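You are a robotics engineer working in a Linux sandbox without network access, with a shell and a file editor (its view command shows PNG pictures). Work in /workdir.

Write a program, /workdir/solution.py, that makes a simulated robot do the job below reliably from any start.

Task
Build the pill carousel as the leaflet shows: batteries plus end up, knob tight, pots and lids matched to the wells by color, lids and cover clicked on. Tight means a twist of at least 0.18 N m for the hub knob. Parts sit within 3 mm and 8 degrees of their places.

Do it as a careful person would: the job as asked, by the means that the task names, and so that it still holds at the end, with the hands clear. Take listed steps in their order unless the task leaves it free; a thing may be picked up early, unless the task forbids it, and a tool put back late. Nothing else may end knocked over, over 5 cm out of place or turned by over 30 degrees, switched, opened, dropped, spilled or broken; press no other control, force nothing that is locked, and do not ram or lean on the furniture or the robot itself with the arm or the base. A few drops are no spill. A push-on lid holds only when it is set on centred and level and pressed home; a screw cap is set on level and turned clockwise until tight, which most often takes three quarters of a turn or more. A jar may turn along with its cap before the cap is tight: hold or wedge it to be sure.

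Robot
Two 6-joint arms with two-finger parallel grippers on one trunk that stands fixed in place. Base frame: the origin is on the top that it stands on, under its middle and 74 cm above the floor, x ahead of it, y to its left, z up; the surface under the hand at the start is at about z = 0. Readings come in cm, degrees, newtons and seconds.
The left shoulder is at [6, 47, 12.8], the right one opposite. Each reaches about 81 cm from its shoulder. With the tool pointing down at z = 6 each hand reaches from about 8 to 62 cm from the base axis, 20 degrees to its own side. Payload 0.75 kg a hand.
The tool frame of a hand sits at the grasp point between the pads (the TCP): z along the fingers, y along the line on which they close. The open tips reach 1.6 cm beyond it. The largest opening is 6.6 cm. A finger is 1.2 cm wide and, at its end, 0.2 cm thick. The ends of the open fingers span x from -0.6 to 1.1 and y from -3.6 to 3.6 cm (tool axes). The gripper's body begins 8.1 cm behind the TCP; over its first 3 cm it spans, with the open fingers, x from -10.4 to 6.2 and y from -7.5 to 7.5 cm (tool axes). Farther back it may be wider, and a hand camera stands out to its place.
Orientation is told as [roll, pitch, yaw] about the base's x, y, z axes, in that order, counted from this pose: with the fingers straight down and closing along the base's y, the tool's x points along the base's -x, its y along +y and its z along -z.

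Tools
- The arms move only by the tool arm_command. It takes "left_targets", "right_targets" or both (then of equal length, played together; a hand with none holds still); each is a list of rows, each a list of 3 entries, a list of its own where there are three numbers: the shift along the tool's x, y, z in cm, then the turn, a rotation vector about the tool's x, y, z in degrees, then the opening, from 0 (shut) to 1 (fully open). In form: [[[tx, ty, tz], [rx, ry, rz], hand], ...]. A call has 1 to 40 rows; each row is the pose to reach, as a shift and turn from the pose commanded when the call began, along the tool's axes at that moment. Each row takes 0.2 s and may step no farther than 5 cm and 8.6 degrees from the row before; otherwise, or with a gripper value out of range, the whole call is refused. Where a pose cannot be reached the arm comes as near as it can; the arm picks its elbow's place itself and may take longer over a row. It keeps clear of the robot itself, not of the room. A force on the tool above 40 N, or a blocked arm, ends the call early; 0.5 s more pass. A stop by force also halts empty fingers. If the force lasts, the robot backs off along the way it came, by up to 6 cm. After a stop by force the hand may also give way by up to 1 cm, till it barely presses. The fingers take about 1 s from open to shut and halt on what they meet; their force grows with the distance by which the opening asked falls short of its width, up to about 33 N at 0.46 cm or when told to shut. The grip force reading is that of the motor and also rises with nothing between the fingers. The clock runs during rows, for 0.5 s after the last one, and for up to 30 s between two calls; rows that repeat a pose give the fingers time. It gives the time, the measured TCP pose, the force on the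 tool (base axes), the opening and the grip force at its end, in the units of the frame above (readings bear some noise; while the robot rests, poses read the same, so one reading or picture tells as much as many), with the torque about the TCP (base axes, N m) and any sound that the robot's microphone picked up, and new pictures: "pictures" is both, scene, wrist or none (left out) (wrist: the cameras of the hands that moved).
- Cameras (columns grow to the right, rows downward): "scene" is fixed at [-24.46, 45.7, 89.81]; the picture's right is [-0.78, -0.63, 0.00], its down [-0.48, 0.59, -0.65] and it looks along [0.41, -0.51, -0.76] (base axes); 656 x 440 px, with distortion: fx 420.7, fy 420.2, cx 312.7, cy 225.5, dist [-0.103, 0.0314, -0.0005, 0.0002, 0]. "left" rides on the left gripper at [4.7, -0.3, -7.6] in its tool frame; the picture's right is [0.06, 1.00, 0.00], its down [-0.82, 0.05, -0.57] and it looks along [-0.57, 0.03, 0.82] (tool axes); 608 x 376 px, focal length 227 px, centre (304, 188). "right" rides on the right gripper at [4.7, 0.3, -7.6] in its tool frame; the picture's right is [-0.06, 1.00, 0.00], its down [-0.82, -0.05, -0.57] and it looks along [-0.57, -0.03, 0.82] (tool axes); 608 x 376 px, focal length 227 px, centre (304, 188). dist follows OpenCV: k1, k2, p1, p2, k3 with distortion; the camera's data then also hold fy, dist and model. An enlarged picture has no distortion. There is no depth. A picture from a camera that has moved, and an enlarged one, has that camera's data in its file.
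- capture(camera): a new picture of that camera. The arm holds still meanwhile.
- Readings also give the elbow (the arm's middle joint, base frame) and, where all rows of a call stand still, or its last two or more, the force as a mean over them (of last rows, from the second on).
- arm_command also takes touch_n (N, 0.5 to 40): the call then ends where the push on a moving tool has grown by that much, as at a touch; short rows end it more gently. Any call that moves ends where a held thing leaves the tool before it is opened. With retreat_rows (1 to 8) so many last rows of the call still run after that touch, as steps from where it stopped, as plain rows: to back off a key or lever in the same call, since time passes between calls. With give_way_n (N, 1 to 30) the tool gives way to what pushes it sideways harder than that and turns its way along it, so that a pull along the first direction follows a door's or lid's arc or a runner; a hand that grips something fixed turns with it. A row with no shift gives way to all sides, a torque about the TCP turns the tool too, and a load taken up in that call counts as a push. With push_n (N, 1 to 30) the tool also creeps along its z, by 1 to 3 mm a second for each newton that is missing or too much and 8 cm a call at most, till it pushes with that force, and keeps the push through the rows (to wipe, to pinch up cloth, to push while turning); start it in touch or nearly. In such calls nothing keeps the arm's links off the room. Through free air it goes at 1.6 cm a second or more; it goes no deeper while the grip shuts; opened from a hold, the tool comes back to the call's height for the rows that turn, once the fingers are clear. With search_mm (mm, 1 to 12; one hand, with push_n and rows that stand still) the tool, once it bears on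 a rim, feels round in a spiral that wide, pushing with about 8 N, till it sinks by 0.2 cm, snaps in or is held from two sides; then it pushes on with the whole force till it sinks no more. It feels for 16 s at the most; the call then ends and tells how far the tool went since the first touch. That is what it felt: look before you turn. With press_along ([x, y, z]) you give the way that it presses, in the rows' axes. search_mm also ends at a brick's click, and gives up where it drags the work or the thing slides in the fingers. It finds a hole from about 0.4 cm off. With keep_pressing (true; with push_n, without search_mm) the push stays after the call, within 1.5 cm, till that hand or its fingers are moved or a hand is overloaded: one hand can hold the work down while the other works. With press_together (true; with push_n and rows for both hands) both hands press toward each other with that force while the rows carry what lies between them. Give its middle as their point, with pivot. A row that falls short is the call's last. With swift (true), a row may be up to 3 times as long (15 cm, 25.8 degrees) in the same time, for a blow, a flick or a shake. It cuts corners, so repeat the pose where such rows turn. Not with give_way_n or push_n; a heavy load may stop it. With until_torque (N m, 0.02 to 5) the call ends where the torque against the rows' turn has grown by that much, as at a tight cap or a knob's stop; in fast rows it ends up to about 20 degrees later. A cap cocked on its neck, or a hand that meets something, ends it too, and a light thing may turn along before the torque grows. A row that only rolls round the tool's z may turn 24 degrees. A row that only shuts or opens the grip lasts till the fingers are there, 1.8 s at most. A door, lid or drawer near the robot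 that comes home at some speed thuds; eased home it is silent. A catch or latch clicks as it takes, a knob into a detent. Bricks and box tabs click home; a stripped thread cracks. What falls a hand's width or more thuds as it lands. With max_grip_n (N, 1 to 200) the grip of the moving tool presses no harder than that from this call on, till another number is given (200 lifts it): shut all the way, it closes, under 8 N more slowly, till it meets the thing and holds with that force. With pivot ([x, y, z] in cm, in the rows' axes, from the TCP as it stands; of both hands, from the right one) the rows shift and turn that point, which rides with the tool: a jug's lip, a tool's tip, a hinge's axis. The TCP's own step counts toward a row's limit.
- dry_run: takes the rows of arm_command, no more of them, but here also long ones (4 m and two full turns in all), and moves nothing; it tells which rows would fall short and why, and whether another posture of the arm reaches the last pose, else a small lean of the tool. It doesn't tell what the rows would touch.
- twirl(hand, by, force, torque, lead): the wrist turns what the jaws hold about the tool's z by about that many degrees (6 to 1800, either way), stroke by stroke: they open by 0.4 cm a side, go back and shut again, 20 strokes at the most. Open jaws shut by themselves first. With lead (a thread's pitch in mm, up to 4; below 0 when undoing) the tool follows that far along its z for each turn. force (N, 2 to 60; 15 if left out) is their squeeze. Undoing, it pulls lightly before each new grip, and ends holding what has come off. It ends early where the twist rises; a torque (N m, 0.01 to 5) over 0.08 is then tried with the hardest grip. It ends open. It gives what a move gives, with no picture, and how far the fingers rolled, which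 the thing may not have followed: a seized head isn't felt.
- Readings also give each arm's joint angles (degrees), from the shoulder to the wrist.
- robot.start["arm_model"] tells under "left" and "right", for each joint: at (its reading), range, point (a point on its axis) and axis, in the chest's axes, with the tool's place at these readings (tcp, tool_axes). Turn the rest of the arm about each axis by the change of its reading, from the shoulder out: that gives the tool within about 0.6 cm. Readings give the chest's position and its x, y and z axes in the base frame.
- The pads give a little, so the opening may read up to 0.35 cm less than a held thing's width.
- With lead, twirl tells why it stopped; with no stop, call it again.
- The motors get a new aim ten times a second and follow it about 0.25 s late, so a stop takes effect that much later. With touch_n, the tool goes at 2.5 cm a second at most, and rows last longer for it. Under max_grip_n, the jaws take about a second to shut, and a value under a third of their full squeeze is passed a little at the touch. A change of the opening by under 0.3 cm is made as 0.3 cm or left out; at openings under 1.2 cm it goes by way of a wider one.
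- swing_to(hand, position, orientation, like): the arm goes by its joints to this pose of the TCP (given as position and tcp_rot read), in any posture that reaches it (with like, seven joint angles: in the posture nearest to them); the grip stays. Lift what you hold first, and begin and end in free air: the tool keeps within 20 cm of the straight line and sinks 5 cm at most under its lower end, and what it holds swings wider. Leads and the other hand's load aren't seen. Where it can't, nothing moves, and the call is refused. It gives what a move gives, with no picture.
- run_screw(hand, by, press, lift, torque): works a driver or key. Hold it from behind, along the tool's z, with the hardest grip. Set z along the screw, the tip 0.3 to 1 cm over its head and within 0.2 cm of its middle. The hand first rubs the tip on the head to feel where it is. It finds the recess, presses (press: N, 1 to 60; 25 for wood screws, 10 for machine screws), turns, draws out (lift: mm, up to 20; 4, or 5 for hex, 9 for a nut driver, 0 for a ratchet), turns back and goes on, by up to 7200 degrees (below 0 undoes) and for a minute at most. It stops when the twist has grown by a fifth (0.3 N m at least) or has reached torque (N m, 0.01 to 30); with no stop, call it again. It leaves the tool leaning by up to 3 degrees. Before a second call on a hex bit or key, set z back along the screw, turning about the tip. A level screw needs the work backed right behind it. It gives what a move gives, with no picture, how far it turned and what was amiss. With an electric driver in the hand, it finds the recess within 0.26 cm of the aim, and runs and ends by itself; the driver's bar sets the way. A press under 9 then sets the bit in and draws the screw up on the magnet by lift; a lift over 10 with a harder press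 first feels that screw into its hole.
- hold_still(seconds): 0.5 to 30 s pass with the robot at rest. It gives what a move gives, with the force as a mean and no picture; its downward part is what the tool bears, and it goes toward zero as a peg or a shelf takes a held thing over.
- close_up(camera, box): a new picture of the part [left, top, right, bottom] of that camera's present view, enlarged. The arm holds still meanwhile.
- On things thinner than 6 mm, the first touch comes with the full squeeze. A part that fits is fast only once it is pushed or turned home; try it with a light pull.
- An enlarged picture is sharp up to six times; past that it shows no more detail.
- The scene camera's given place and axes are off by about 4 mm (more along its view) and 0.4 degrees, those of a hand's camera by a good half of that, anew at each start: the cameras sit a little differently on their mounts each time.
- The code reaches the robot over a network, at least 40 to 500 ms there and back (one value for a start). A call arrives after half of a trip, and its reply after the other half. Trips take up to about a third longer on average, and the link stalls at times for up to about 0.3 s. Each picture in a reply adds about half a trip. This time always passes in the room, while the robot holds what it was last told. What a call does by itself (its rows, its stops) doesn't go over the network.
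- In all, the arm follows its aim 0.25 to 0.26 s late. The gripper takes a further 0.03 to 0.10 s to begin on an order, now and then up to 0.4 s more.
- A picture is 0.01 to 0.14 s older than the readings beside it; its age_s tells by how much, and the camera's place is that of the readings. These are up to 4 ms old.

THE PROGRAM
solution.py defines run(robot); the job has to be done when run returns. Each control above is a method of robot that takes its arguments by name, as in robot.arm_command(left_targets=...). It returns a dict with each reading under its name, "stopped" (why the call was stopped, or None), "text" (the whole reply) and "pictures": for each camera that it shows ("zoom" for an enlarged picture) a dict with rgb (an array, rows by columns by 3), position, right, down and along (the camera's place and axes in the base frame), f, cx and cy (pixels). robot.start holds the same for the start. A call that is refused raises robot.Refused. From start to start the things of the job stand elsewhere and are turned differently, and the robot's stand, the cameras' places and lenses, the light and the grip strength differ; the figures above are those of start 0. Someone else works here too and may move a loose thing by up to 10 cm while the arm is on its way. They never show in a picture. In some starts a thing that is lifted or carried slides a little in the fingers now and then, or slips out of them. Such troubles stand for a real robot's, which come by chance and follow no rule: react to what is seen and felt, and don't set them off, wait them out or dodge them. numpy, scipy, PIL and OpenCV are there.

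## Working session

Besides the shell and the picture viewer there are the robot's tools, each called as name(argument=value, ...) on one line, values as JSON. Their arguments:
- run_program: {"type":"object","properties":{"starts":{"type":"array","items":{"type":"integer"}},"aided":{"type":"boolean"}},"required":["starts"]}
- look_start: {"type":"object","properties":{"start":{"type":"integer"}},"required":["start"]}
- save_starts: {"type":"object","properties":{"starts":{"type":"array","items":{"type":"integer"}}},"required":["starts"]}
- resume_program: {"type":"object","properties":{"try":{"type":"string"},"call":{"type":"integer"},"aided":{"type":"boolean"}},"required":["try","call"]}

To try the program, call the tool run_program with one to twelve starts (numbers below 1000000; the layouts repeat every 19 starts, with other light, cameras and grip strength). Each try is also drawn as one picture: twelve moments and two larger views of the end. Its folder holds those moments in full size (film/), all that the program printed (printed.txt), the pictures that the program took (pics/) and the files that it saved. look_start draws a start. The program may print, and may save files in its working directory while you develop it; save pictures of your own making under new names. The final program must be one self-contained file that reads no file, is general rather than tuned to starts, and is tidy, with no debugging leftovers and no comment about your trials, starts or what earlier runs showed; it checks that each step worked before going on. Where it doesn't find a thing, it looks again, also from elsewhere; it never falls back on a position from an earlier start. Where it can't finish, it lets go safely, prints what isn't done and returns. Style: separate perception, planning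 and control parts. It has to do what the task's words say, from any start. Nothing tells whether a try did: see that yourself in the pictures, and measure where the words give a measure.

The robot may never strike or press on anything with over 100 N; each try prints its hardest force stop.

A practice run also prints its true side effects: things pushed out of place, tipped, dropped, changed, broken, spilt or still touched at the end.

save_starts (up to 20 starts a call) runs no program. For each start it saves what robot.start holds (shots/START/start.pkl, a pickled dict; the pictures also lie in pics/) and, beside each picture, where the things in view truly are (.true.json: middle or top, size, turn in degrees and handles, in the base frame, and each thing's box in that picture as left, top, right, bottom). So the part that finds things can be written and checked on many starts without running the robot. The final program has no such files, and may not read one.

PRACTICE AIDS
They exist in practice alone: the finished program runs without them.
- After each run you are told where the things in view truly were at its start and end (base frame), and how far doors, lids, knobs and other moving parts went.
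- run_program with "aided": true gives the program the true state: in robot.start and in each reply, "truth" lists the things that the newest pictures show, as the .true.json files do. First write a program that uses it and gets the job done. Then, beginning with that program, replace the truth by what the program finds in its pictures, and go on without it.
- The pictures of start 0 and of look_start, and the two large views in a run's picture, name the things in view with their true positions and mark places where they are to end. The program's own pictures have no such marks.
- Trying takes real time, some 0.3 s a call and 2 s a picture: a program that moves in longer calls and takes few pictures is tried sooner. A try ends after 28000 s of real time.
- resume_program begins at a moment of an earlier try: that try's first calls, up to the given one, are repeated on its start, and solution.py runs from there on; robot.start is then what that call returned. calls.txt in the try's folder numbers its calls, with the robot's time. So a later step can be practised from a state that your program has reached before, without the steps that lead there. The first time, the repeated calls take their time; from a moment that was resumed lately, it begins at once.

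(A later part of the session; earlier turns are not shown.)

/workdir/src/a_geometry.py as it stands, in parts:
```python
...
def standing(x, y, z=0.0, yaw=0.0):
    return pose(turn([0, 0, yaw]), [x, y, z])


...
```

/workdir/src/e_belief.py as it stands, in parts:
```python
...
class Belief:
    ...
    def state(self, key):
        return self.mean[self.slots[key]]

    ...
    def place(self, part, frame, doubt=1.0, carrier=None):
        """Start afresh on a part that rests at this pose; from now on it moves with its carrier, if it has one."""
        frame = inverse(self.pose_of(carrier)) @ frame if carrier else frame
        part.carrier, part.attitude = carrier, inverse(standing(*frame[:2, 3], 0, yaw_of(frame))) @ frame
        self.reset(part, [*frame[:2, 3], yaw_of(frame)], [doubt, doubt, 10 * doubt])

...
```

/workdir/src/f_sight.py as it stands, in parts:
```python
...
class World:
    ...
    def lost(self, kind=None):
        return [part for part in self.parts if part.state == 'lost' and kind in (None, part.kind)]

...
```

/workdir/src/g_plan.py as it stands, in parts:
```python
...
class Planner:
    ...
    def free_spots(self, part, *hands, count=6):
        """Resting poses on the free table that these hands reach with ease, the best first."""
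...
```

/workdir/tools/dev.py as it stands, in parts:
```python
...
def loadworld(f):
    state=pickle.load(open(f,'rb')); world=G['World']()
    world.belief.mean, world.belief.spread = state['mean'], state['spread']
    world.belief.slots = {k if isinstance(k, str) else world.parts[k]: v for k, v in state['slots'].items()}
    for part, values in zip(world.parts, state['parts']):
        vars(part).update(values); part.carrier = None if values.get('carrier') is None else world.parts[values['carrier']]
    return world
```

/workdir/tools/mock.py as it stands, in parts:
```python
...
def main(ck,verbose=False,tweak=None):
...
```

run_program(starts=[19,20,21,23,26,28,29,31,34,36,37,41])

```text
start 19: the program ran to its end; ended at 123 s after 49 calls; force stops 0; side effects: none; picture: runs/018_start19/film.png
truly, at the start (base frame, cm): carousel base middle [24.3, 0.3, 3.5], turned -89.0 degrees; battery middle [7.4, 32.0, 2.5], turned -8.0 degrees; battery middle [18.6, 44.8, 2.5], turned 54.0 degrees; pill pot middle [4.7, -12.6, 1.7], turned -177.0 degrees; pill pot middle [24.3, -51.5, 1.7], turned 61.0 degrees; pill pot middle [25.1, -35.3, 1.7], turned -51.0 degrees; pill pot middle [16.4, -35.0, 1.7], turned 18.0 degrees; pill pot middle [26.8, -29.0, 1.7], turned -95.0 degrees; pill pot middle [9.3, -21.4, 1.7], turned -71.0 degrees; pill pot middle [19.8, -17.4, 1.7], turned -73.0 degrees; brass bushing middle [6.8, -3.4, 1.9], turned 101.0 degrees; day wheel middle [32.5, 27.1, 1.8], turned -80.0 degrees; pill pot lid middle [35.2, -50.2, 0.6], turned -17.0 degrees; pill pot lid middle [47.2, -27.7, 0.6], turned -124.0 degrees; pill pot lid middle [30.8, -18.9, 0.6], turned -98.0 degrees; pill pot lid middle [33.9, -35.7, 0.6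], turned -82.0 degrees
truly, at the end (base frame, cm): carousel base middle [24.3, 0.3, 3.5], turned -89.0 degrees; battery middle [7.4, 32.0, 2.5], turned -8.0 degrees; battery middle [18.6, 44.8, 2.5], turned 54.0 degrees; pill pot middle [4.7, -12.6, 1.7], turned -177.0 degrees; pill pot middle [24.3, -51.5, 1.7], turned 61.0 degrees; pill pot middle [25.1, -35.3, 1.7], turned -51.0 degrees; pill pot middle [16.4, -35.0, 1.7], turned 18.0 degrees; pill pot middle [26.8, -29.0, 1.7], turned -95.0 degrees; pill pot middle [9.3, -21.4, 1.7], turned -71.0 degrees; pill pot middle [19.8, -17.4, 1.7], turned -73.0 degrees; brass bushing middle [6.8, -3.4, 1.9], turned 101.0 degrees; day wheel middle [32.5, 27.1, 1.8], turned -80.0 degrees; pill pot lid middle [35.2, -50.2, 0.6], turned -17.0 degrees; pill pot lid middle [47.2, -27.7, 0.6], turned -124.0 degrees; pill pot lid middle [30.8, -18.9, 0.6], turned -98.0 degrees; pill pot lid middle [33.9, -35.7, 0.6], turned -82.0 degrees
lost []
The carousel is built.

start 20: the program ran to its end; ended at 108 s after 45 calls; force stops 0; side effects: none; picture: runs/018_start20/film.png
truly, at the start (base frame, cm): carousel base middle [36.0, 10.3, 3.5], turned 3.0 degrees; battery middle [27.6, 29.9, 2.5], turned -125.0 degrees; battery middle [8.6, 14.0, 2.5], turned -106.0 degrees; pill pot middle [25.9, -8.3, 1.7], turned -116.0 degrees; pill pot middle [33.8, -49.1, 1.7], turned -66.0 degrees; pill pot middle [25.7, -33.3, 1.7], turned -75.0 degrees; pill pot middle [6.8, -22.0, 1.7], turned -132.0 degrees; pill pot middle [33.1, -21.7, 1.7], turned -82.0 degrees; pill pot middle [23.1, -20.0, 1.7], turned -118.0 degrees; pill pot middle [30.7, -15.7, 1.7], turned -80.0 degrees; day wheel middle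 [41.3, 37.0, 1.8], turned -180.0 degrees; pill pot lid middle [32.4, -36.8, 0.6], turned -170.0 degrees; pill pot lid middle [57.8, -19.8, 0.6], turned -114.0 degrees; pill pot lid middle [39.7, -10.0, 0.6], turned -126.0 degrees; pill pot lid middle [41.3, -38.0, 0.6], turned -72.0 degrees; pill pot lid middle [47.1, -18.1, 0.6], turned -72.0 degrees
truly, at the end (base frame, cm): carousel base middle [36.0, 10.3, 3.5], turned 3.0 degrees; battery middle [27.6, 29.9, 2.5], turned -125.0 degrees; battery middle [8.6, 14.0, 2.5], turned -106.0 degrees; pill pot middle [25.9, -8.3, 1.7], turned -116.0 degrees; pill pot middle [33.8, -49.1, 1.7], turned -66.0 degrees; pill pot middle [25.7, -33.3, 1.7], turned -75.0 degrees; pill pot middle [6.8, -22.0, 1.7], turned -132.0 degrees; pill pot middle [33.1, -21.7, 1.7], turned -82.0 degrees; pill pot middle [23.1, -20.0, 1.7], turned -118.0 degrees; pill pot middle [30.7, -15.7, 1.7], turned -80.0 degrees; brass bushing middle [17.1, 39.6, 1.9], turned -168.0 degrees; day wheel middle [41.3, 37.0, 1.8], turned -180.0 degrees; pill pot lid middle [32.4, -36.8, 0.6], turned -170.0 degrees; pill pot lid middle [57.8, -19.8, 0.6], turned -114.0 degrees; pill pot lid middle [39.7, -10.0, 0.6], turned -126.0 degrees; pill pot lid middle [41.3, -38.0, 0.6], turned -72.0 degrees
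lost []
The carousel is built.

start 21: the program ran to its end; ended at 160 s after 63 calls; force stops 0; side effects: none; picture: runs/018_start21/film.png
truly, at the start (base frame, cm): carousel base middle [25.9, 3.9, 3.5], turned -16.0 degrees; battery middle [37.3, 50.1, 2.5], turned -100.0 degrees; battery middle [8.7, 27.2, 2.5], turned 142.0 degrees; pill pot middle [12.7, -17.8, 1.7], turned 50.0 degrees; pill pot middle [12.4, -34.3, 1.7], turned 123.0 degrees; pill pot middle [31.2, -29.3, 1.7], turned -61.0 degrees; pill pot middle [23.6, -35.9, 1.7], turned 128.0 degrees; pill pot middle [31.2, -22.7, 1.7], turned -95.0 degrees; pill pot middle [21.8, -24.8, 1.7], turned -170.0 degrees; pill pot middle [30.5, -15.6, 1.7], turned 26.0 degrees; brass bushing middle [57.1, 39.8, 1.9], turned -12.0 degrees; day wheel middle [40.9, 33.2, 1.8], turned -74.0 degrees; pill pot lid middle [36.9, -41.3, 0.6], turned 180.0 degrees; pill pot lid middle [45.9, -19.0, 0.6], turned -108.0 degrees; pill pot lid middle [38.5, -15.0, 0.6], turned -96.0 degrees; pill pot lid middle [41.3, -30.5, 0.6], turned 156.0 degrees
truly, at the end (base frame, cm): carousel base middle [25.9, 3.9, 3.5], turned -16.0 degrees; battery middle [37.3, 50.1, 2.5], turned -100.0 degrees; battery middle [8.7, 27.2, 2.5], turned 142.0 degrees; pill pot middle [12.7, -17.8, 1.7], turned 50.0 degrees; pill pot middle [12.4, -34.3, 1.7], turned 123.0 degrees; pill pot middle [31.2, -29.3, 1.7], turned -61.0 degrees; pill pot middle [23.6, -35.9, 1.7], turned 128.0 degrees; pill pot middle [31.2, -22.7, 1.7], turned -95.0 degrees; pill pot middle [21.8, -24.8, 1.7], turned -170.0 degrees; pill pot middle [30.5, -15.6, 1.7], turned 26.0 degrees; brass bushing middle [57.1, 39.8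, 1.9], turned -12.0 degrees; day wheel middle [40.9, 33.2, 1.8], turned -74.0 degrees; pill pot lid middle [36.9, -41.3, 0.6], turned 180.0 degrees; pill pot lid middle [45.9, -19.0, 0.6], turned -108.0 degrees; pill pot lid middle [38.5, -15.0, 0.6], turned -96.0 degrees; pill pot lid middle [41.3, -30.5, 0.6], turned 156.0 degrees
lost ['purple lid']
The carousel is built.

start 23: the program ran to its end; ended at 111 s after 45 calls; force stops 0; side effects: none; picture: runs/018_start23/film.png
truly, at the start (base frame, cm): carousel base middle [24.4, 3.1, 3.5], turned -90.0 degrees; battery middle [22.9, 34.0, 2.5], turned -10.0 degrees; battery middle [35.6, 61.5, 2.5], turned -65.0 degrees; pill pot middle [16.7, -16.0, 1.7], turned 78.0 degrees; pill pot middle [6.0, -30.0, 1.7], turned 127.0 degrees; pill pot middle [29.3, -33.5, 1.7], turned 33.0 degrees; pill pot middle [12.1, -23.6, 1.7], turned 174.0 degrees; pill pot middle [26.4, -24.7, 1.7], turned 167.0 degrees; pill pot middle [19.2, -23.1, 1.7], turned 147.0 degrees; pill pot middle [31.0, -15.1, 1.7], turned -75.0 degrees; brass bushing middle [24.1, 40.5, 1.9], turned 17.0 degrees; day wheel middle [39.2, 33.7, 1.8], turned -76.0 degrees; pill pot lid middle [32.1, -45.8, 0.6], turned 95.0 degrees; pill pot lid middle [48.3, -21.6, 0.6], turned 115.0 degrees; pill pot lid middle [39.9, -15.0, 0.6], turned -98.0 degrees; pill pot lid middle [38.8, -33.7, 0.6], turned -58.0 degrees
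truly, at the end (base frame, cm): carousel base middle [24.4, 3.1, 3.5], turned -90.0 degrees; battery middle [22.9, 34.0, 2.5], turned -10.0 degrees; battery middle [35.6, 61.5, 2.5], turned -65.0 degrees; pill pot middle [16.7, -16.0, 1.7], turned 78.0 degrees; pill pot middle [6.0, -30.0, 1.7], turned 127.0 degrees; pill pot middle [29.3, -33.5, 1.7], turned 33.0 degrees; pill pot middle [12.1, -23.6, 1.7], turned 174.0 degrees; pill pot middle [26.4, -24.7, 1.7], turned 167.0 degrees; pill pot middle [19.2, -23.1, 1.7], turned 147.0 degrees; pill pot middle [31.0, -15.1, 1.7], turned -75.0 degrees; brass bushing middle [24.1, 40.5, 1.9], turned 17.0 degrees; day wheel middle [39.2, 33.7, 1.8], turned -76.0 degrees; pill pot lid middle [32.1, -45.8, 0.6], turned 95.0 degrees; pill pot lid middle [48.3, -21.6, 0.6], turned 115.0 degrees; pill pot lid middle [39.9, -15.0, 0.6], turned -98.0 degrees; pill pot lid middle [38.8, -33.7, 0.6], turned -58.0 degrees
lost []
The carousel is built.

start 26: the program ran to its end; ended at 121 s after 45 calls; force stops 0; side effects: none; picture: runs/018_start26/film.png
truly, at the start (base frame, cm): carousel base middle [37.3, -4.5, 3.5], turned 0.0 degrees; battery middle [19.0, 19.3, 2.5], turned -99.0 degrees; battery middle [24.0, 33.4, 2.5], turned 130.0 degrees; pill pot middle [18.6, -15.4, 1.7], turned 45.0 degrees; pill pot middle [18.9, -55.3, 1.7], turned 101.0 degrees; pill pot middle [30.2, -42.0, 1.7], turned -94.0 degrees; pill pot middle [10.1, -32.4, 1.7], turned 167.0 degrees; pill pot middle [31.7, -28.7, 1.7], turned -84.0 degrees; pill pot middle [22.5, -33.4, 1.7], turned 59.0 degrees; pill pot middle [24.8, -22.5, 1.7], turned 146.0 degrees; brass bushing middle [31.5, 45.8, 1.9],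 turned 5.0 degrees; day wheel middle [41.0, 23.5, 1.8], turned -65.0 degrees; pill pot lid middle [42.1, -54.0, 0.6], turned -100.0 degrees; pill pot lid middle [48.0, -33.3, 0.6], turned -104.0 degrees; pill pot lid middle [42.6, -22.2, 0.6], turned -89.0 degrees; pill pot lid middle [39.0, -42.8, 0.6], turned -94.0 degrees
truly, at the end (base frame, cm): carousel base middle [37.3, -4.5, 3.5], turned 0.0 degrees; battery middle [19.0, 19.3, 2.5], turned -99.0 degrees; battery middle [24.0, 33.4, 2.5], turned 130.0 degrees; pill pot middle [18.6, -15.4, 1.7], turned 45.0 degrees; pill pot middle [18.9, -55.3, 1.7], turned 101.0 degrees; pill pot middle [30.2, -42.0, 1.7], turned -94.0 degrees; pill pot middle [10.1, -32.4, 1.7], turned 167.0 degrees; pill pot middle [31.7, -28.7, 1.7], turned -84.0 degrees; pill pot middle [22.5, -33.4, 1.7], turned 59.0 degrees; pill pot middle [24.8, -22.5, 1.7], turned 146.0 degrees; brass bushing middle [31.5, 45.8, 1.9], turned 5.0 degrees; day wheel middle [41.0, 23.5, 1.8], turned -65.0 degrees; pill pot lid middle [42.1, -54.0, 0.6], turned -100.0 degrees; pill pot lid middle [48.0, -33.3, 0.6], turned -104.0 degrees; pill pot lid middle [42.6, -22.2, 0.6], turned -89.0 degrees; pill pot lid middle [39.0, -42.8, 0.6], turned -94.0 degrees
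lost []
The carousel is built.

start 28: the program ran to its end; ended at 113 s after 45 calls; force stops 0; side effects: none; picture: runs/018_start28/film.png
truly, at the start (base frame, cm): carousel base middle [32.5, 5.9, 3.5], turned -90.0 degrees; battery middle [22.5, 34.2, 2.5], turned 6.0 degrees; battery middle [7.8, 33.6, 2.5], turned 84.0 degrees; pill pot middle [14.5, -13.5, 1.7], turned -111.0 degrees; pill pot middle [19.3, -40.2, 1.7], turned -44.0 degrees; pill pot middle [31.5, -29.2, 1.7], turned 170.0 degrees; pill pot middle [14.3, -26.2, 1.7], turned -111.0 degrees; pill pot middle [20.8, -13.8, 1.7], turned -70.0 degrees; pill pot middle [28.3, -21.6, 1.7], turned -85.0 degrees; pill pot middle [31.3, -12.0, 1.7], turned -112.0 degrees; brass bushing middle [36.5, 52.4, 1.9], turned -1.0 degrees; day wheel middle [40.3, 34.2, 1.8], turned -79.0 degrees; pill pot lid middle [33.5, -45.3, 0.6], turned 161.0 degrees; pill pot lid middle [45.6, -26.0, 0.6], turned -89.0 degrees; pill pot lid middle [46.4, -12.7, 0.6], turned 47.0 degrees; pill pot lid middle [39.0, -33.4, 0.6], turned -73.0 degrees
truly, at the end (base frame, cm): carousel base middle [32.5, 5.9, 3.5], turned -90.0 degrees; battery middle [22.5, 34.2, 2.5], turned 6.0 degrees; battery middle [7.8, 33.6, 2.5], turned 84.0 degrees; pill pot middle [14.5, -13.5, 1.7], turned -111.0 degrees; pill pot middle [19.3, -40.2, 1.7], turned -44.0 degrees; pill pot middle [31.5, -29.2, 1.7], turned 170.0 degrees; pill pot middle [14.3, -26.2, 1.7], turned -111.0 degrees; pill pot middle [20.8, -13.8, 1.7], turned -70.0 degrees; pill pot middle [28.3, -21.6, 1.7], turned -85.0 degrees; pill pot middle [31.3, -12.0, 1.7], turned -112.0 degrees; brass bushing middle [36.5, 52.4, 1.9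], turned -1.0 degrees; day wheel middle [40.3, 34.2, 1.8], turned -79.0 degrees; pill pot lid middle [33.5, -45.3, 0.6], turned 161.0 degrees; pill pot lid middle [45.6, -26.0, 0.6], turned -89.0 degrees; pill pot lid middle [46.4, -12.7, 0.6], turned 47.0 degrees; pill pot lid middle [39.0, -33.4, 0.6], turned -73.0 degrees
lost []
The carousel is built.

start 29: the program ran to its end; ended at 162 s after 57 calls; force stops 0; side effects: none; picture: runs/018_start29/film.png
truly, at the start (base frame, cm): carousel base middle [30.7, -0.7, 3.5], turned -89.0 degrees; battery middle [8.7, 9.8, 2.5], turned 16.0 degrees; pill pot middle [14.2, -16.2, 1.7], turned -41.0 degrees; pill pot middle [25.1, -51.2, 1.7], turned 47.0 degrees; pill pot middle [26.5, -38.4, 1.7], turned -113.0 degrees; pill pot middle [1.8, -28.4, 1.7], turned 10.0 degrees; pill pot middle [23.1, -22.0, 1.7], turned -104.0 degrees; pill pot middle [14.5, -28.3, 1.7], turned -20.0 degrees; pill pot middle [31.5, -18.9, 1.7], turned -65.0 degrees; brass bushing middle [46.0, 8.0, 1.9], turned 175.0 degrees; day wheel middle [38.7, 26.6, 1.8], turned -177.0 degrees; pill pot lid middle [40.4, -47.9, 0.6], turned -35.0 degrees; pill pot lid middle [46.0, -27.2, 0.6], turned -113.0 degrees; pill pot lid middle [38.5, -20.0, 0.6], turned -96.0 degrees; pill pot lid middle [30.2, -28.0, 0.6], turned -67.0 degrees; pill pot lid middle [46.7, -19.9, 0.6], turned -59.0 degrees
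truly, at the end (base frame, cm): carousel base middle [30.7, -0.7, 3.5], turned -89.0 degrees; battery middle [8.7, 9.8, 2.5], turned 16.0 degrees; pill pot middle [14.2, -16.2, 1.7], turned -41.0 degrees; pill pot middle [25.1, -51.2, 1.7], turned 47.0 degrees; pill pot middle [26.5, -38.4, 1.7], turned -113.0 degrees; pill pot middle [1.8, -28.4, 1.7], turned 10.0 degrees; pill pot middle [23.1, -22.0, 1.7], turned -104.0 degrees; pill pot middle [14.5, -28.3, 1.7], turned -20.0 degrees; pill pot middle [31.5, -18.9, 1.7], turned -65.0 degrees; brass bushing middle [46.0, 8.0, 1.9], turned 175.0 degrees; day wheel middle [38.7, 26.6, 1.8], turned -177.0 degrees; pill pot lid middle [40.4, -47.9, 0.6], turned -35.0 degrees; pill pot lid middle [46.0, -27.2, 0.6], turned -113.0 degrees; pill pot lid middle [38.5, -20.0, 0.6], turned -96.0 degrees; pill pot lid middle [30.2, -28.0, 0.6], turned -67.0 degrees; pill pot lid middle [46.7, -19.9, 0.6], turned -59.0 degrees
lost []
The carousel is built.

start 31: the program ran to its end; ended at 112 s after 45 calls; force stops 0; side effects: none; picture: runs/018_start31/film.png
truly, at the start (base frame, cm): carousel base middle [32.5, 5.9, 3.5], turned -90.0 degrees; battery middle [21.2, 48.5, 2.5], turned -117.0 degrees; battery middle [13.4, 29.1, 2.5], turned 0.0 degrees; pill pot middle [9.1, -1.8, 1.7], turned 54.0 degrees; pill pot middle [26.7, -38.5, 1.7], turned 148.0 degrees; pill pot middle [31.9, -30.8, 1.7], turned -97.0 degrees; pill pot middle [13.4, -23.0, 1.7], turned -93.0 degrees; pill pot middle [22.3, -13.4, 1.7], turned -90.0 degrees; pill pot middle [25.8, -24.4, 1.7], turned -95.0 degrees; pill pot middle [30.3, -15.3, 1.7], turned 100.0 degrees; brass bushing middle [22.4, 37.9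, 1.9], turned 62.0 degrees; day wheel middle [39.5, 34.3, 1.8], turned -61.0 degrees; pill pot lid middle [42.9, -38.6, 0.6], turned -30.0 degrees; pill pot lid middle [62.6, -18.9, 0.6], turned 156.0 degrees; pill pot lid middle [47.4, -13.1, 0.6], turned 118.0 degrees; pill pot lid middle [39.5, -30.1, 0.6], turned -77.0 degrees
truly, at the end (base frame, cm): carousel base middle [32.5, 5.9, 3.5], turned -90.0 degrees; battery middle [21.2, 48.5, 2.5], turned -117.0 degrees; battery middle [13.4, 29.1, 2.5], turned 0.0 degrees; pill pot middle [9.1, -1.8, 1.7], turned 54.0 degrees; pill pot middle [26.7, -38.5, 1.7], turned 148.0 degrees; pill pot middle [31.9, -30.8, 1.7], turned -97.0 degrees; pill pot middle [13.4, -23.0, 1.7], turned -93.0 degrees; pill pot middle [22.3, -13.4, 1.7], turned -90.0 degrees; pill pot middle [25.8, -24.4, 1.7], turned -95.0 degrees; pill pot middle [30.3, -15.3, 1.7], turned 100.0 degrees; brass bushing middle [22.4, 37.9, 1.9], turned 62.0 degrees; day wheel middle [39.5, 34.3, 1.8], turned -61.0 degrees; pill pot lid middle [42.9, -38.6, 0.6], turned -30.0 degrees; pill pot lid middle [62.6, -18.9, 0.6], turned 156.0 degrees; pill pot lid middle [47.4, -13.1, 0.6], turned 118.0 degrees; pill pot lid middle [39.5, -30.1, 0.6], turned -77.0 degrees
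lost []
The carousel is built.

start 34: the program ran to its end; ended at 274 s after 97 calls; force stops 0; side effects: none; picture: runs/018_start34/film.png
truly, at the start (base frame, cm): carousel base middle [28.2, 9.4, 3.5], turned -90.0 degrees; battery middle [15.6, 56.1, 2.5], turned 102.0 degrees; battery middle [10.5, 33.9, 2.5], turned 132.0 degrees; pill pot middle [11.2, -4.5, 1.7], turned 140.0 degrees; pill pot middle [10.7, -27.0, 1.7], turned -7.0 degrees; pill pot middle [27.4, -26.0, 1.7], turned -75.0 degrees; pill pot middle [8.1, -19.6, 1.7], turned 64.0 degrees; pill pot middle [22.2, -12.5, 1.7], turned -67.0 degrees; pill pot middle [15.2, -12.3, 1.7], turned -2.0 degrees; pill pot middle [30.6, -14.0, 1.7], turned -11.0 degrees; brass bushing middle [12.5, 26.9, 1.9], turned -78.0 degrees; day wheel middle [35.2, 40.2, 1.8], turned -69.0 degrees; pill pot lid middle [21.6, -36.6, 0.6], turned 0.0 degrees; pill pot lid middle [52.0, -15.9, 0.6], turned -126.0 degrees; pill pot lid middle [40.3, -9.8, 0.6], turned -92.0 degrees; pill pot lid middle [38.4, -27.0, 0.6], turned -77.0 degrees
truly, at the end (base frame, cm): carousel base middle [28.2, 9.4, 3.5], turned -90.0 degrees; battery middle [15.6, 56.1, 2.5], turned 102.0 degrees; battery middle [10.5, 33.9, 2.5], turned 132.0 degrees; pill pot middle [11.2, -4.5, 1.7], turned 140.0 degrees; pill pot middle [10.7, -27.0, 1.7], turned -7.0 degrees; pill pot middle [27.4, -26.0, 1.7], turned -75.0 degrees; pill pot middle [8.1, -19.6, 1.7], turned 64.0 degrees; pill pot middle [22.2, -12.5, 1.7], turned -67.0 degrees; pill pot middle [15.2, -12.3, 1.7], turned -2.0 degrees; pill pot middle [30.6, -14.0, 1.7], turned -11.0 degrees; brass bushing middle [12.5, 26.9, 1.9], turned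 -78.0 degrees; day wheel middle [35.2, 40.2, 1.8], turned -69.0 degrees; pill pot lid middle [21.6, -36.6, 0.6], turned 0.0 degrees; pill pot lid middle [52.0, -15.9, 0.6], turned -126.0 degrees; pill pot lid middle [40.3, -9.8, 0.6], turned -92.0 degrees; pill pot lid middle [38.4, -27.0, 0.6], turned -77.0 degrees
lost ['purple lid', 'bushing']
The carousel is built.

start 36: the program ran to its end; ended at 106 s after 45 calls; force stops 0; side effects: none; picture: runs/018_start36/film.png
truly, at the start (base frame, cm): carousel base middle [32.5, 5.9, 3.5], turned -90.0 degrees; battery middle [42.7, 55.2, 2.5], turned 69.0 degrees; battery middle [18.4, 47.1, 2.5], turned -157.0 degrees; pill pot middle [16.6, -0.2, 1.7], turned 3.0 degrees; pill pot middle [6.8, -30.8, 1.7], turned 141.0 degrees; pill pot middle [22.5, -29.3, 1.7], turned 41.0 degrees; pill pot middle [6.1, -19.8, 1.7], turned 131.0 degrees; pill pot middle [27.4, -17.8, 1.7], turned 102.0 degrees; pill pot middle [10.4, -8.9, 1.7], turned -105.0 degrees; pill pot middle [21.6, -12.6, 1.7], turned 93.0 degrees; brass bushing middle [48.6, 8.2, 1.9], turned -150.0 degrees; day wheel middle [39.2, 34.1, 1.8], turned -70.0 degrees; pill pot lid middle [27.3, -38.3, 0.6], turned -164.0 degrees; pill pot lid middle [54.0, -21.3, 0.6], turned -101.0 degrees; pill pot lid middle [40.0, -14.9, 0.6], turned -100.0 degrees; pill pot lid middle [37.1, -32.0, 0.6], turned -67.0 degrees
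truly, at the end (base frame, cm): carousel base middle [32.5, 5.9, 3.5], turned -90.0 degrees; battery middle [42.7, 55.2, 2.5], turned 69.0 degrees; battery middle [18.4, 47.1, 2.5], turned -157.0 degrees; pill pot middle [16.6, -0.2, 1.7], turned 3.0 degrees; pill pot middle [6.8, -30.8, 1.7], turned 141.0 degrees; pill pot middle [22.5, -29.3, 1.7], turned 41.0 degrees; pill pot middle [6.1, -19.8, 1.7], turned 131.0 degrees; pill pot middle [27.4, -17.8, 1.7], turned 102.0 degrees; pill pot middle [10.4, -8.9, 1.7], turned -105.0 degrees; pill pot middle [21.6, -12.6, 1.7], turned 93.0 degrees; brass bushing middle [48.6, 8.2, 1.9], turned -150.0 degrees; day wheel middle [39.2, 34.1, 1.8], turned -70.0 degrees; pill pot lid middle [27.3, -38.3, 0.6], turned -164.0 degrees; pill pot lid middle [54.0, -21.3, 0.6], turned -101.0 degrees; pill pot lid middle [40.0, -14.9, 0.6], turned -100.0 degrees; pill pot lid middle [37.1, -32.0, 0.6], turned -67.0 degrees
lost []
The carousel is built.

start 37: the program ran to its end; ended at 112 s after 45 calls; force stops 0; side effects: none; picture: runs/018_start37/film.png
truly, at the start (base frame, cm): carousel base middle [27.7, -0.4, 3.5], turned 168.0 degrees; battery middle [9.2, 18.7, 2.5], turned 112.0 degrees; pill pot middle [6.6, -9.4, 1.7], turned 34.0 degrees; pill pot middle [30.7, -48.7, 1.7], turned -61.0 degrees; pill pot middle [20.5, -38.3, 1.7], turned 85.0 degrees; pill pot middle [25.1, -19.9, 1.7], turned -171.0 degrees; pill pot middle [28.1, -29.7, 1.7], turned -74.0 degrees; pill pot middle [17.2, -25.7, 1.7], turned 121.0 degrees; pill pot middle [31.2, -21.7, 1.7], turned -106.0 degrees; brass bushing middle [33.6, 47.6, 1.9], turned 137.0 degrees; day wheel middle [41.0, 28.5, 1.8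], turned -65.0 degrees; pill pot lid middle [38.6, -45.4, 0.6], turned 177.0 degrees; pill pot lid middle [55.8, -25.4, 0.6], turned 83.0 degrees; pill pot lid middle [40.4, -19.1, 0.6], turned -106.0 degrees; pill pot lid middle [32.1, -37.7, 0.6], turned -153.0 degrees; pill pot lid middle [47.8, -23.8, 0.6], turned 150.0 degrees
truly, at the end (base frame, cm): carousel base middle [27.7, -0.4, 3.5], turned 168.0 degrees; battery middle [9.2, 18.7, 2.5], turned 112.0 degrees; pill pot middle [6.6, -9.4, 1.7], turned 34.0 degrees; pill pot middle [30.7, -48.7, 1.7], turned -61.0 degrees; pill pot middle [20.5, -38.3, 1.7], turned 85.0 degrees; pill pot middle [25.1, -19.9, 1.7], turned -171.0 degrees; pill pot middle [28.1, -29.7, 1.7], turned -74.0 degrees; pill pot middle [17.2, -25.7, 1.7], turned 121.0 degrees; pill pot middle [31.2, -21.7, 1.7], turned -106.0 degrees; brass bushing middle [33.6, 47.6, 1.9], turned 137.0 degrees; day wheel middle [41.0, 28.5, 1.8], turned -65.0 degrees; pill pot lid middle [38.6, -45.4, 0.6], turned 177.0 degrees; pill pot lid middle [55.8, -25.4, 0.6], turned 83.0 degrees; pill pot lid middle [40.4, -19.1, 0.6], turned -106.0 degrees; pill pot lid middle [32.1, -37.7, 0.6], turned -153.0 degrees; pill pot lid middle [47.8, -23.8, 0.6], turned 150.0 degrees
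lost []
The carousel is built.

start 41: the program ran to its end; ended at 112 s after 45 calls; force stops 0; side effects: none; picture: runs/018_start41/film.png
truly, at the start (base frame, cm): carousel base middle [35.6, 5.4, 3.5], turned -91.0 degrees; battery middle [19.2, 13.0, 2.5], turned 78.0 degrees; battery middle [21.8, 22.9, 2.5], turned -3.0 degrees; pill pot middle [10.3, -2.4, 1.7], turned -177.0 degrees; pill pot middle [28.9, -42.4, 1.7], turned 83.0 degrees; pill pot middle [23.6, -24.1, 1.7], turned -61.0 degrees; pill pot middle [10.9, -29.6, 1.7], turned 66.0 degrees; pill pot middle [30.3, -21.7, 1.7], turned -63.0 degrees; pill pot middle [21.5, -12.7, 1.7], turned -45.0 degrees; pill pot middle [28.6, -14.2, 1.7], turned 52.0 degrees; brass bushing middle [44.0, 50.3, 1.9], turned 170.0 degrees; day wheel middle [41.0, 33.5, 1.8], turned -65.0 degrees; pill pot lid middle [44.6, -43.2, 0.6], turned 154.0 degrees; pill pot lid middle [51.4, -23.5, 0.6], turned 93.0 degrees; pill pot lid middle [36.6, -13.1, 0.6], turned -110.0 degrees; pill pot lid middle [35.6, -31.0, 0.6], turned -61.0 degrees
truly, at the end (base frame, cm): carousel base middle [35.6, 5.4, 3.5], turned -91.0 degrees; battery middle [19.2, 13.0, 2.5], turned 78.0 degrees; battery middle [21.8, 22.9, 2.5], turned -3.0 degrees; pill pot middle [10.3, -2.4, 1.7], turned -177.0 degrees; pill pot middle [28.9, -42.4, 1.7], turned 83.0 degrees; pill pot middle [23.6, -24.1, 1.7], turned -61.0 degrees; pill pot middle [10.9, -29.6, 1.7], turned 66.0 degrees; pill pot middle [30.3, -21.7, 1.7], turned -63.0 degrees; pill pot middle [21.5, -12.7, 1.7], turned -45.0 degrees; pill pot middle [28.6, -14.2, 1.7], turned 52.0 degrees; brass bushing middle [44.0, 50.3, 1.9], turned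 170.0 degrees; day wheel middle [41.0, 33.5, 1.8], turned -65.0 degrees; pill pot lid middle [44.6, -43.2, 0.6], turned 154.0 degrees; pill pot lid middle [51.4, -23.5, 0.6], turned 93.0 degrees; pill pot lid middle [36.6, -13.1, 0.6], turned -110.0 degrees; pill pot lid middle [35.6, -31.0, 0.6], turned -61.0 degrees
lost []
The carousel is built.
```

```bash
cd /workdir && for s in 21 34 29 19; do echo == $s; grep -E "LOST|SEARCH|found|Trace|Error" runs/018_start$s/notes.txt | awk '{ $1=$2=$3=""; print }' | cut -c1-110 | grep -vE "found (red|orange|yellow|green|blue|pink|purple) pot" ; done
```

```text
== 21
   found leaflet [54.17 -2.82 -1.49] sup 0.64 [256.36 0.08 0.53]
   found base [ 23.55 5.45 -13.37] sup 0.68 [260. 0.04 0.31]
   found wheel [ 40.71 33.32 -73.7 ] sup 0.74 [25.33 0.11 0.78]
   found green lid [ 41.1 -30.44 0.01] sup 0.83 [85.95 0.37 0.39]
   found orange lid [ 45.56 -19.27 0.01] sup 0.80 [23.03 0.73 0.53]
   found pink lid [ 57.16 -31.87 -0. ] sup 0.79 [334.84 0.28 0.43]
   found red lid [ 36.73 -41.16 0. ] sup 0.78 [12.35 0.56 0.47]
   found yellow lid [ 38.72 -15.16 0.21] sup 0.70 [45.76 0.77 0.91]
   found blue lid [48.39 -3.04 -0.01] sup 0.72 [220.71 0.56 0.68]
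   found cover [39.55 59.95 26.52] sup 0.84 [30. 0.07 0.89]
   found knob [24.86 43.57 0. ] sup 0.72 [21.43 0.08 0.33]
   found battery [37.04 50.08 0.03] sup 0.66 [8.57 0.19 0.58]
   found battery [ 8.42 26.91 -0.44] sup 0.66 [20. 0.25 0.47]
   found bushing [56.8 39.93 0.01] sup 0.79 [30.31 0.59 0.64]
   LOST ['purple lid']
   SEARCH purple lid [ 44.62 -23.47]
== 34
   found leaflet [54.96 11.99 -0.09] sup 0.79 [19.46 0.28 0.52]
   found base [ 29.63 12.72 -88.52] sup 0.71 [346.15 0.06 0.41]
   found wheel [ 35.68 40.3 -68.81] sup 0.68 [21.29 0.17 0.73]
   found pink lid [ 47.71 -24.18 0.01] sup 0.78 [343.2 0.31 0.47]
   found orange lid [ 52.8 -16.32 -0.04] sup 0.77 [23.56 0.76 0.92]
   found green lid [ 39.07 -27.41 -0. ] sup 0.76 [69.17 0.4 0.35]
   found red lid [ 22.14 -37.01 -0.01] sup 0.75 [2.59 0.67 0.81]
   found yellow lid [40.99 -9.94 0. ] sup 0.62 [44.05 0.68 1. ]
   found cover [38.58 60.65 62.75] sup 0.82 [25.09 0.11 1. ]
   found knob [19.29 40.38 0.01] sup 0.75 [21.18 0.16 0.42]
   found battery [16.5 56.26 0.2 ] sup 0.62 [14.12 0.19 0.35]
   found battery [11.46 33.84 -1.71] sup 0.57 [20.93 0.18 0.47]
   LOST ['blue lid', 'purple lid', 'bushing']
   SEARCH blue lid [ 40.55 -22.97]
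   found blue lid [49.56 3.44 0.11] sup 0.79 [221.68 0.44 0.75]
   SEARCH purple lid [ 42.05 -18.57]
   SEARCH bushing [28.14 0.84]
== 29
   found leaflet [52.57 -0.55 1.15] sup 0.91 [245. 0.1 0.47]
   found base [ 32.08 2.54 -88.77] sup 0.74 [248.57 0.09 0.32]
   found wheel [ 39.03 26.34 -177.09] sup 0.78 [7.06 0.08 0.81]
   found green lid [ 30.69 -27.73 -0.06] sup 0.80 [75. 0.32 0.34]
   found blue lid [ 47.29 -20.26 0.01] sup 0.78 [219.1 0.35 0.99]
   found orange lid [ 46.63 -27.54 0. ] sup 0.73 [25.19 0.48 0.53]
   found yellow lid [ 38.97 -19.74 -0.03] sup 0.77 [52.07 0.68 0.35]
   found red lid [ 41.07 -48.11 0.22] sup 0.71 [359.26 0.7 0.68]
   found purple lid [ 40.95 -38.08 -0. ] sup 0.71 [261.32 0.53 0.73]
   found cover [42.44 48.59 76.72] sup 0.84 [8.18 0.05 0.87]
   found knob [24.18 18.58 -0.02] sup 0.82 [240. 0.12 0.19]
   found battery [9.78 9.79 0.04] sup 0.71 [326.67 0.09 0.38]
   found battery [20.76 41.78 0.01] sup 0.68 [324.71 0.07 0.45]
   found bushing [47.08 7.88 -0.02] sup 0.90 [29.65 0.63 0.54]
   LOST ['pink pot', 'pink lid']
   SEARCH pink pot [ 17.98 -30.58]
   SEARCH pink lid [ 40.91 -30.24]
   found pink lid [ 38.9 -28.67 0.03] sup 0.69 [319.84 0.27 0.91]
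== 19
   found leaflet [47.77 2.11 -0.37] sup 0.79 [253.85 0.1 0.49]
   found base [ 26.56 4.83 -94.29] sup 0.61 [225.71 0.12 0.36]
   found wheel [ 32.73 27.2 -79.44] sup 0.76 [220. 0.03 0.69]
   found green lid [ 33.69 -36.1 -0.01] sup 0.79 [108. 0.33 0.3 ]
   found pink lid [ 36.44 -26.63 -0.05] sup 0.77 [326.29 0.38 0.46]
   found purple lid [ 46.26 -39.32 -0. ] sup 0.74 [272.27 0.32 0.72]
   found blue lid [ 37.62 -18.95 0.05] sup 0.69 [219.13 0.64 0.7 ]
   found orange lid [ 47.19 -28.2 -0. ] sup 0.68 [21.57 0.72 0.48]
   found yellow lid [ 31.18 -18.79 0.02] sup 0.76 [51.02 0.77 0.75]
   found red lid [ 35. -50.45 0.01] sup 0.65 [1.6 0.65 0.68]
   found cover [ 29.29 48.35 100.32] sup 0.87 [208.42 0.05 0.76]
   found knob [13.33 25.14 0. ] sup 0.76 [217.5 0.15 0.21]
   found battery [19.12 44.88 -0.02] sup 0.69 [217.89 0.09 0.4 ]
   found battery [ 7.79 32.05 0.01] sup 0.67 [280. 0.07 0.35]
   LOST ['bushing']
   SEARCH bushing [ 26.08 -11.94]
   found bushing [ 7.04 -3.56 0.03] sup 0.62 [30.71 0.77 0.43]
```

```bash
cd /workdir/tools && cat > m3.py <<'E'
"""mock on the last checkpoint of survey runs: m3.py RUN..."""
from mock import *
for run in sys.argv[1:]:
    cks=sorted(glob.glob(f'/workdir/runs/{run}/ck_*.pkl'),key=lambda f:int(f.split('_')[-1][:-4]))
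    w=loadworld(cks[-1]); print('==',run,'L',int(run.split('start')[1])%19,'leaflet',w.belief.state(w.leaflet),flush=True)
    for p in w.lost():
        w.belief.place(p,standing(30,0)); w.belief.place(p,Planner(w).free_spots(p,'right' if p.colour else 'left')[-1]); p.state='loose'
    try: main(w)
    except Exception: traceback.print_exc()
    sys.stdout.flush()
E
export OMP_NUM_THREADS=1 OPENBLAS_NUM_THREADS=1
(python m3.py 018_start{19,20,21,23,26,28} > /tmp/m3a.txt 2>&1 &); timeout 560 python m3.py 018_start{29,31,34,36,37,41} > /tmp/m3b.txt 2>&1; cat /tmp/m3a.txt /tmp/m3b.txt | grep -vE "^  File|^    |Traceback|INSPECT" | cut -c1-330
```

```text
== 018_start19 L 0 leaflet [49.45  1.77 -0.29]
src.Trouble: no hand gets the battery to its place
ValueError: max() iterable argument is empty
== 018_start20 L 1 leaflet [53.42  6.54 -0.77]
src.Trouble: no hand gets the cover to its place
calls 26 time 53 cpu 1 moves 2 leans [] max cost 0.6 left ['cover', 'bushing', 'wheel', 'knob', 'green pot', 'yellow pot', 'orange pot', 'red pot', 'pink pot', 'purple pot', 'blue pot', 'green lid', 'yellow lid', 'orange lid', 'red lid', 'pink lid', 'purple lid', 'blue lid']
== 018_start21 L 2 leaflet [54.68 -3.22 -1.05]
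src.Trouble: no hand gets the orange pot to its place
calls 142 time 293 cpu 9 moves 8 leans [('green pot', 20)] max cost 3.5 left ['orange pot', 'red pot', 'pink pot', 'purple pot', 'blue pot', 'green lid', 'yellow lid', 'orange lid', 'red lid', 'pink lid', 'purple lid', 'blue lid']
== 018_start23 L 4 leaflet [53.62  6.74 -0.24]
   tight route -0.1
calls 368 time 776 cpu 47 moves 25 leans [('cover', 20), ('green pot', 20), ('blue lid', 20)] max cost 4.6 left []
== 018_start26 L 7 leaflet [53.42 -2.61 -0.18]
calls 332 time 679 cpu 31 moves 22 leans [('battery', 28), ('battery', 20), ('cover', 20), ('purple lid', 20)] max cost 7.6 left []
== 018_start28 L 9 leaflet [55.    6.08  0.9 ]
src.Trouble: no hand gets the battery to its place
calls 15 time 30 cpu 2 moves 1 leans [] max cost 1.7 left ['battery', 'cover', 'bushing', 'wheel', 'knob', 'green pot', 'yellow pot', 'orange pot', 'red pot', 'pink pot', 'purple pot', 'blue pot', 'green lid', 'yellow lid', 'orange lid', 'red lid', 'pink lid', 'purple lid', 'blue lid']
== 018_start29 L 10 leaflet [53.94 -1.24  0.9 ]
   tight route -0.2
calls 369 time 778 cpu 41 moves 25 leans [('green pot', 20)] max cost 4.5 left []
== 018_start31 L 12 leaflet [54.26  6.69 -0.32]
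src.Trouble: no hand gets the orange lid to its place
   tight route -0.2
   tight route -0.2
calls 294 time 633 cpu 37 moves 21 leans [('cover', 20), ('red pot', 20), ('blue pot', 20)] max cost 4.3 left ['orange lid', 'red lid', 'pink lid', 'purple lid', 'blue lid']
== 018_start34 L 15 leaflet [54.87 12.21  0.02]
src.Trouble: no hand gets the battery to its place
ValueError: max() iterable argument is empty
== 018_start36 L 17 leaflet [54.55  6.16  1.31]
src.Trouble: no hand gets the battery to its place
calls 15 time 31 cpu 2 moves 1 leans [] max cost 1.5 left ['battery', 'cover', 'bushing', 'wheel', 'knob', 'green pot', 'yellow pot', 'orange pot', 'red pot', 'pink pot', 'purple pot', 'blue pot', 'green lid', 'yellow lid', 'orange lid', 'red lid', 'pink lid', 'purple lid', 'blue lid']
== 018_start37 L 18 leaflet [54.05  1.29  1.76]
   tight route -0.2
   tight route -0.6
   tight route -1.4
calls 314 time 641 cpu 31 moves 20 leans [('orange lid', 20)] max cost 4.5 left []
== 018_start41 L 3 leaflet [55.25  6.59 -0.21]
   tight route -0.2
calls 403 time 860 cpu 46 moves 28 leans [('battery', 20), ('battery', 20), ('cover', 28), ('purple pot', 20), ('blue pot', 28), ('purple lid', 20)] max cost 7.4 left []
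```

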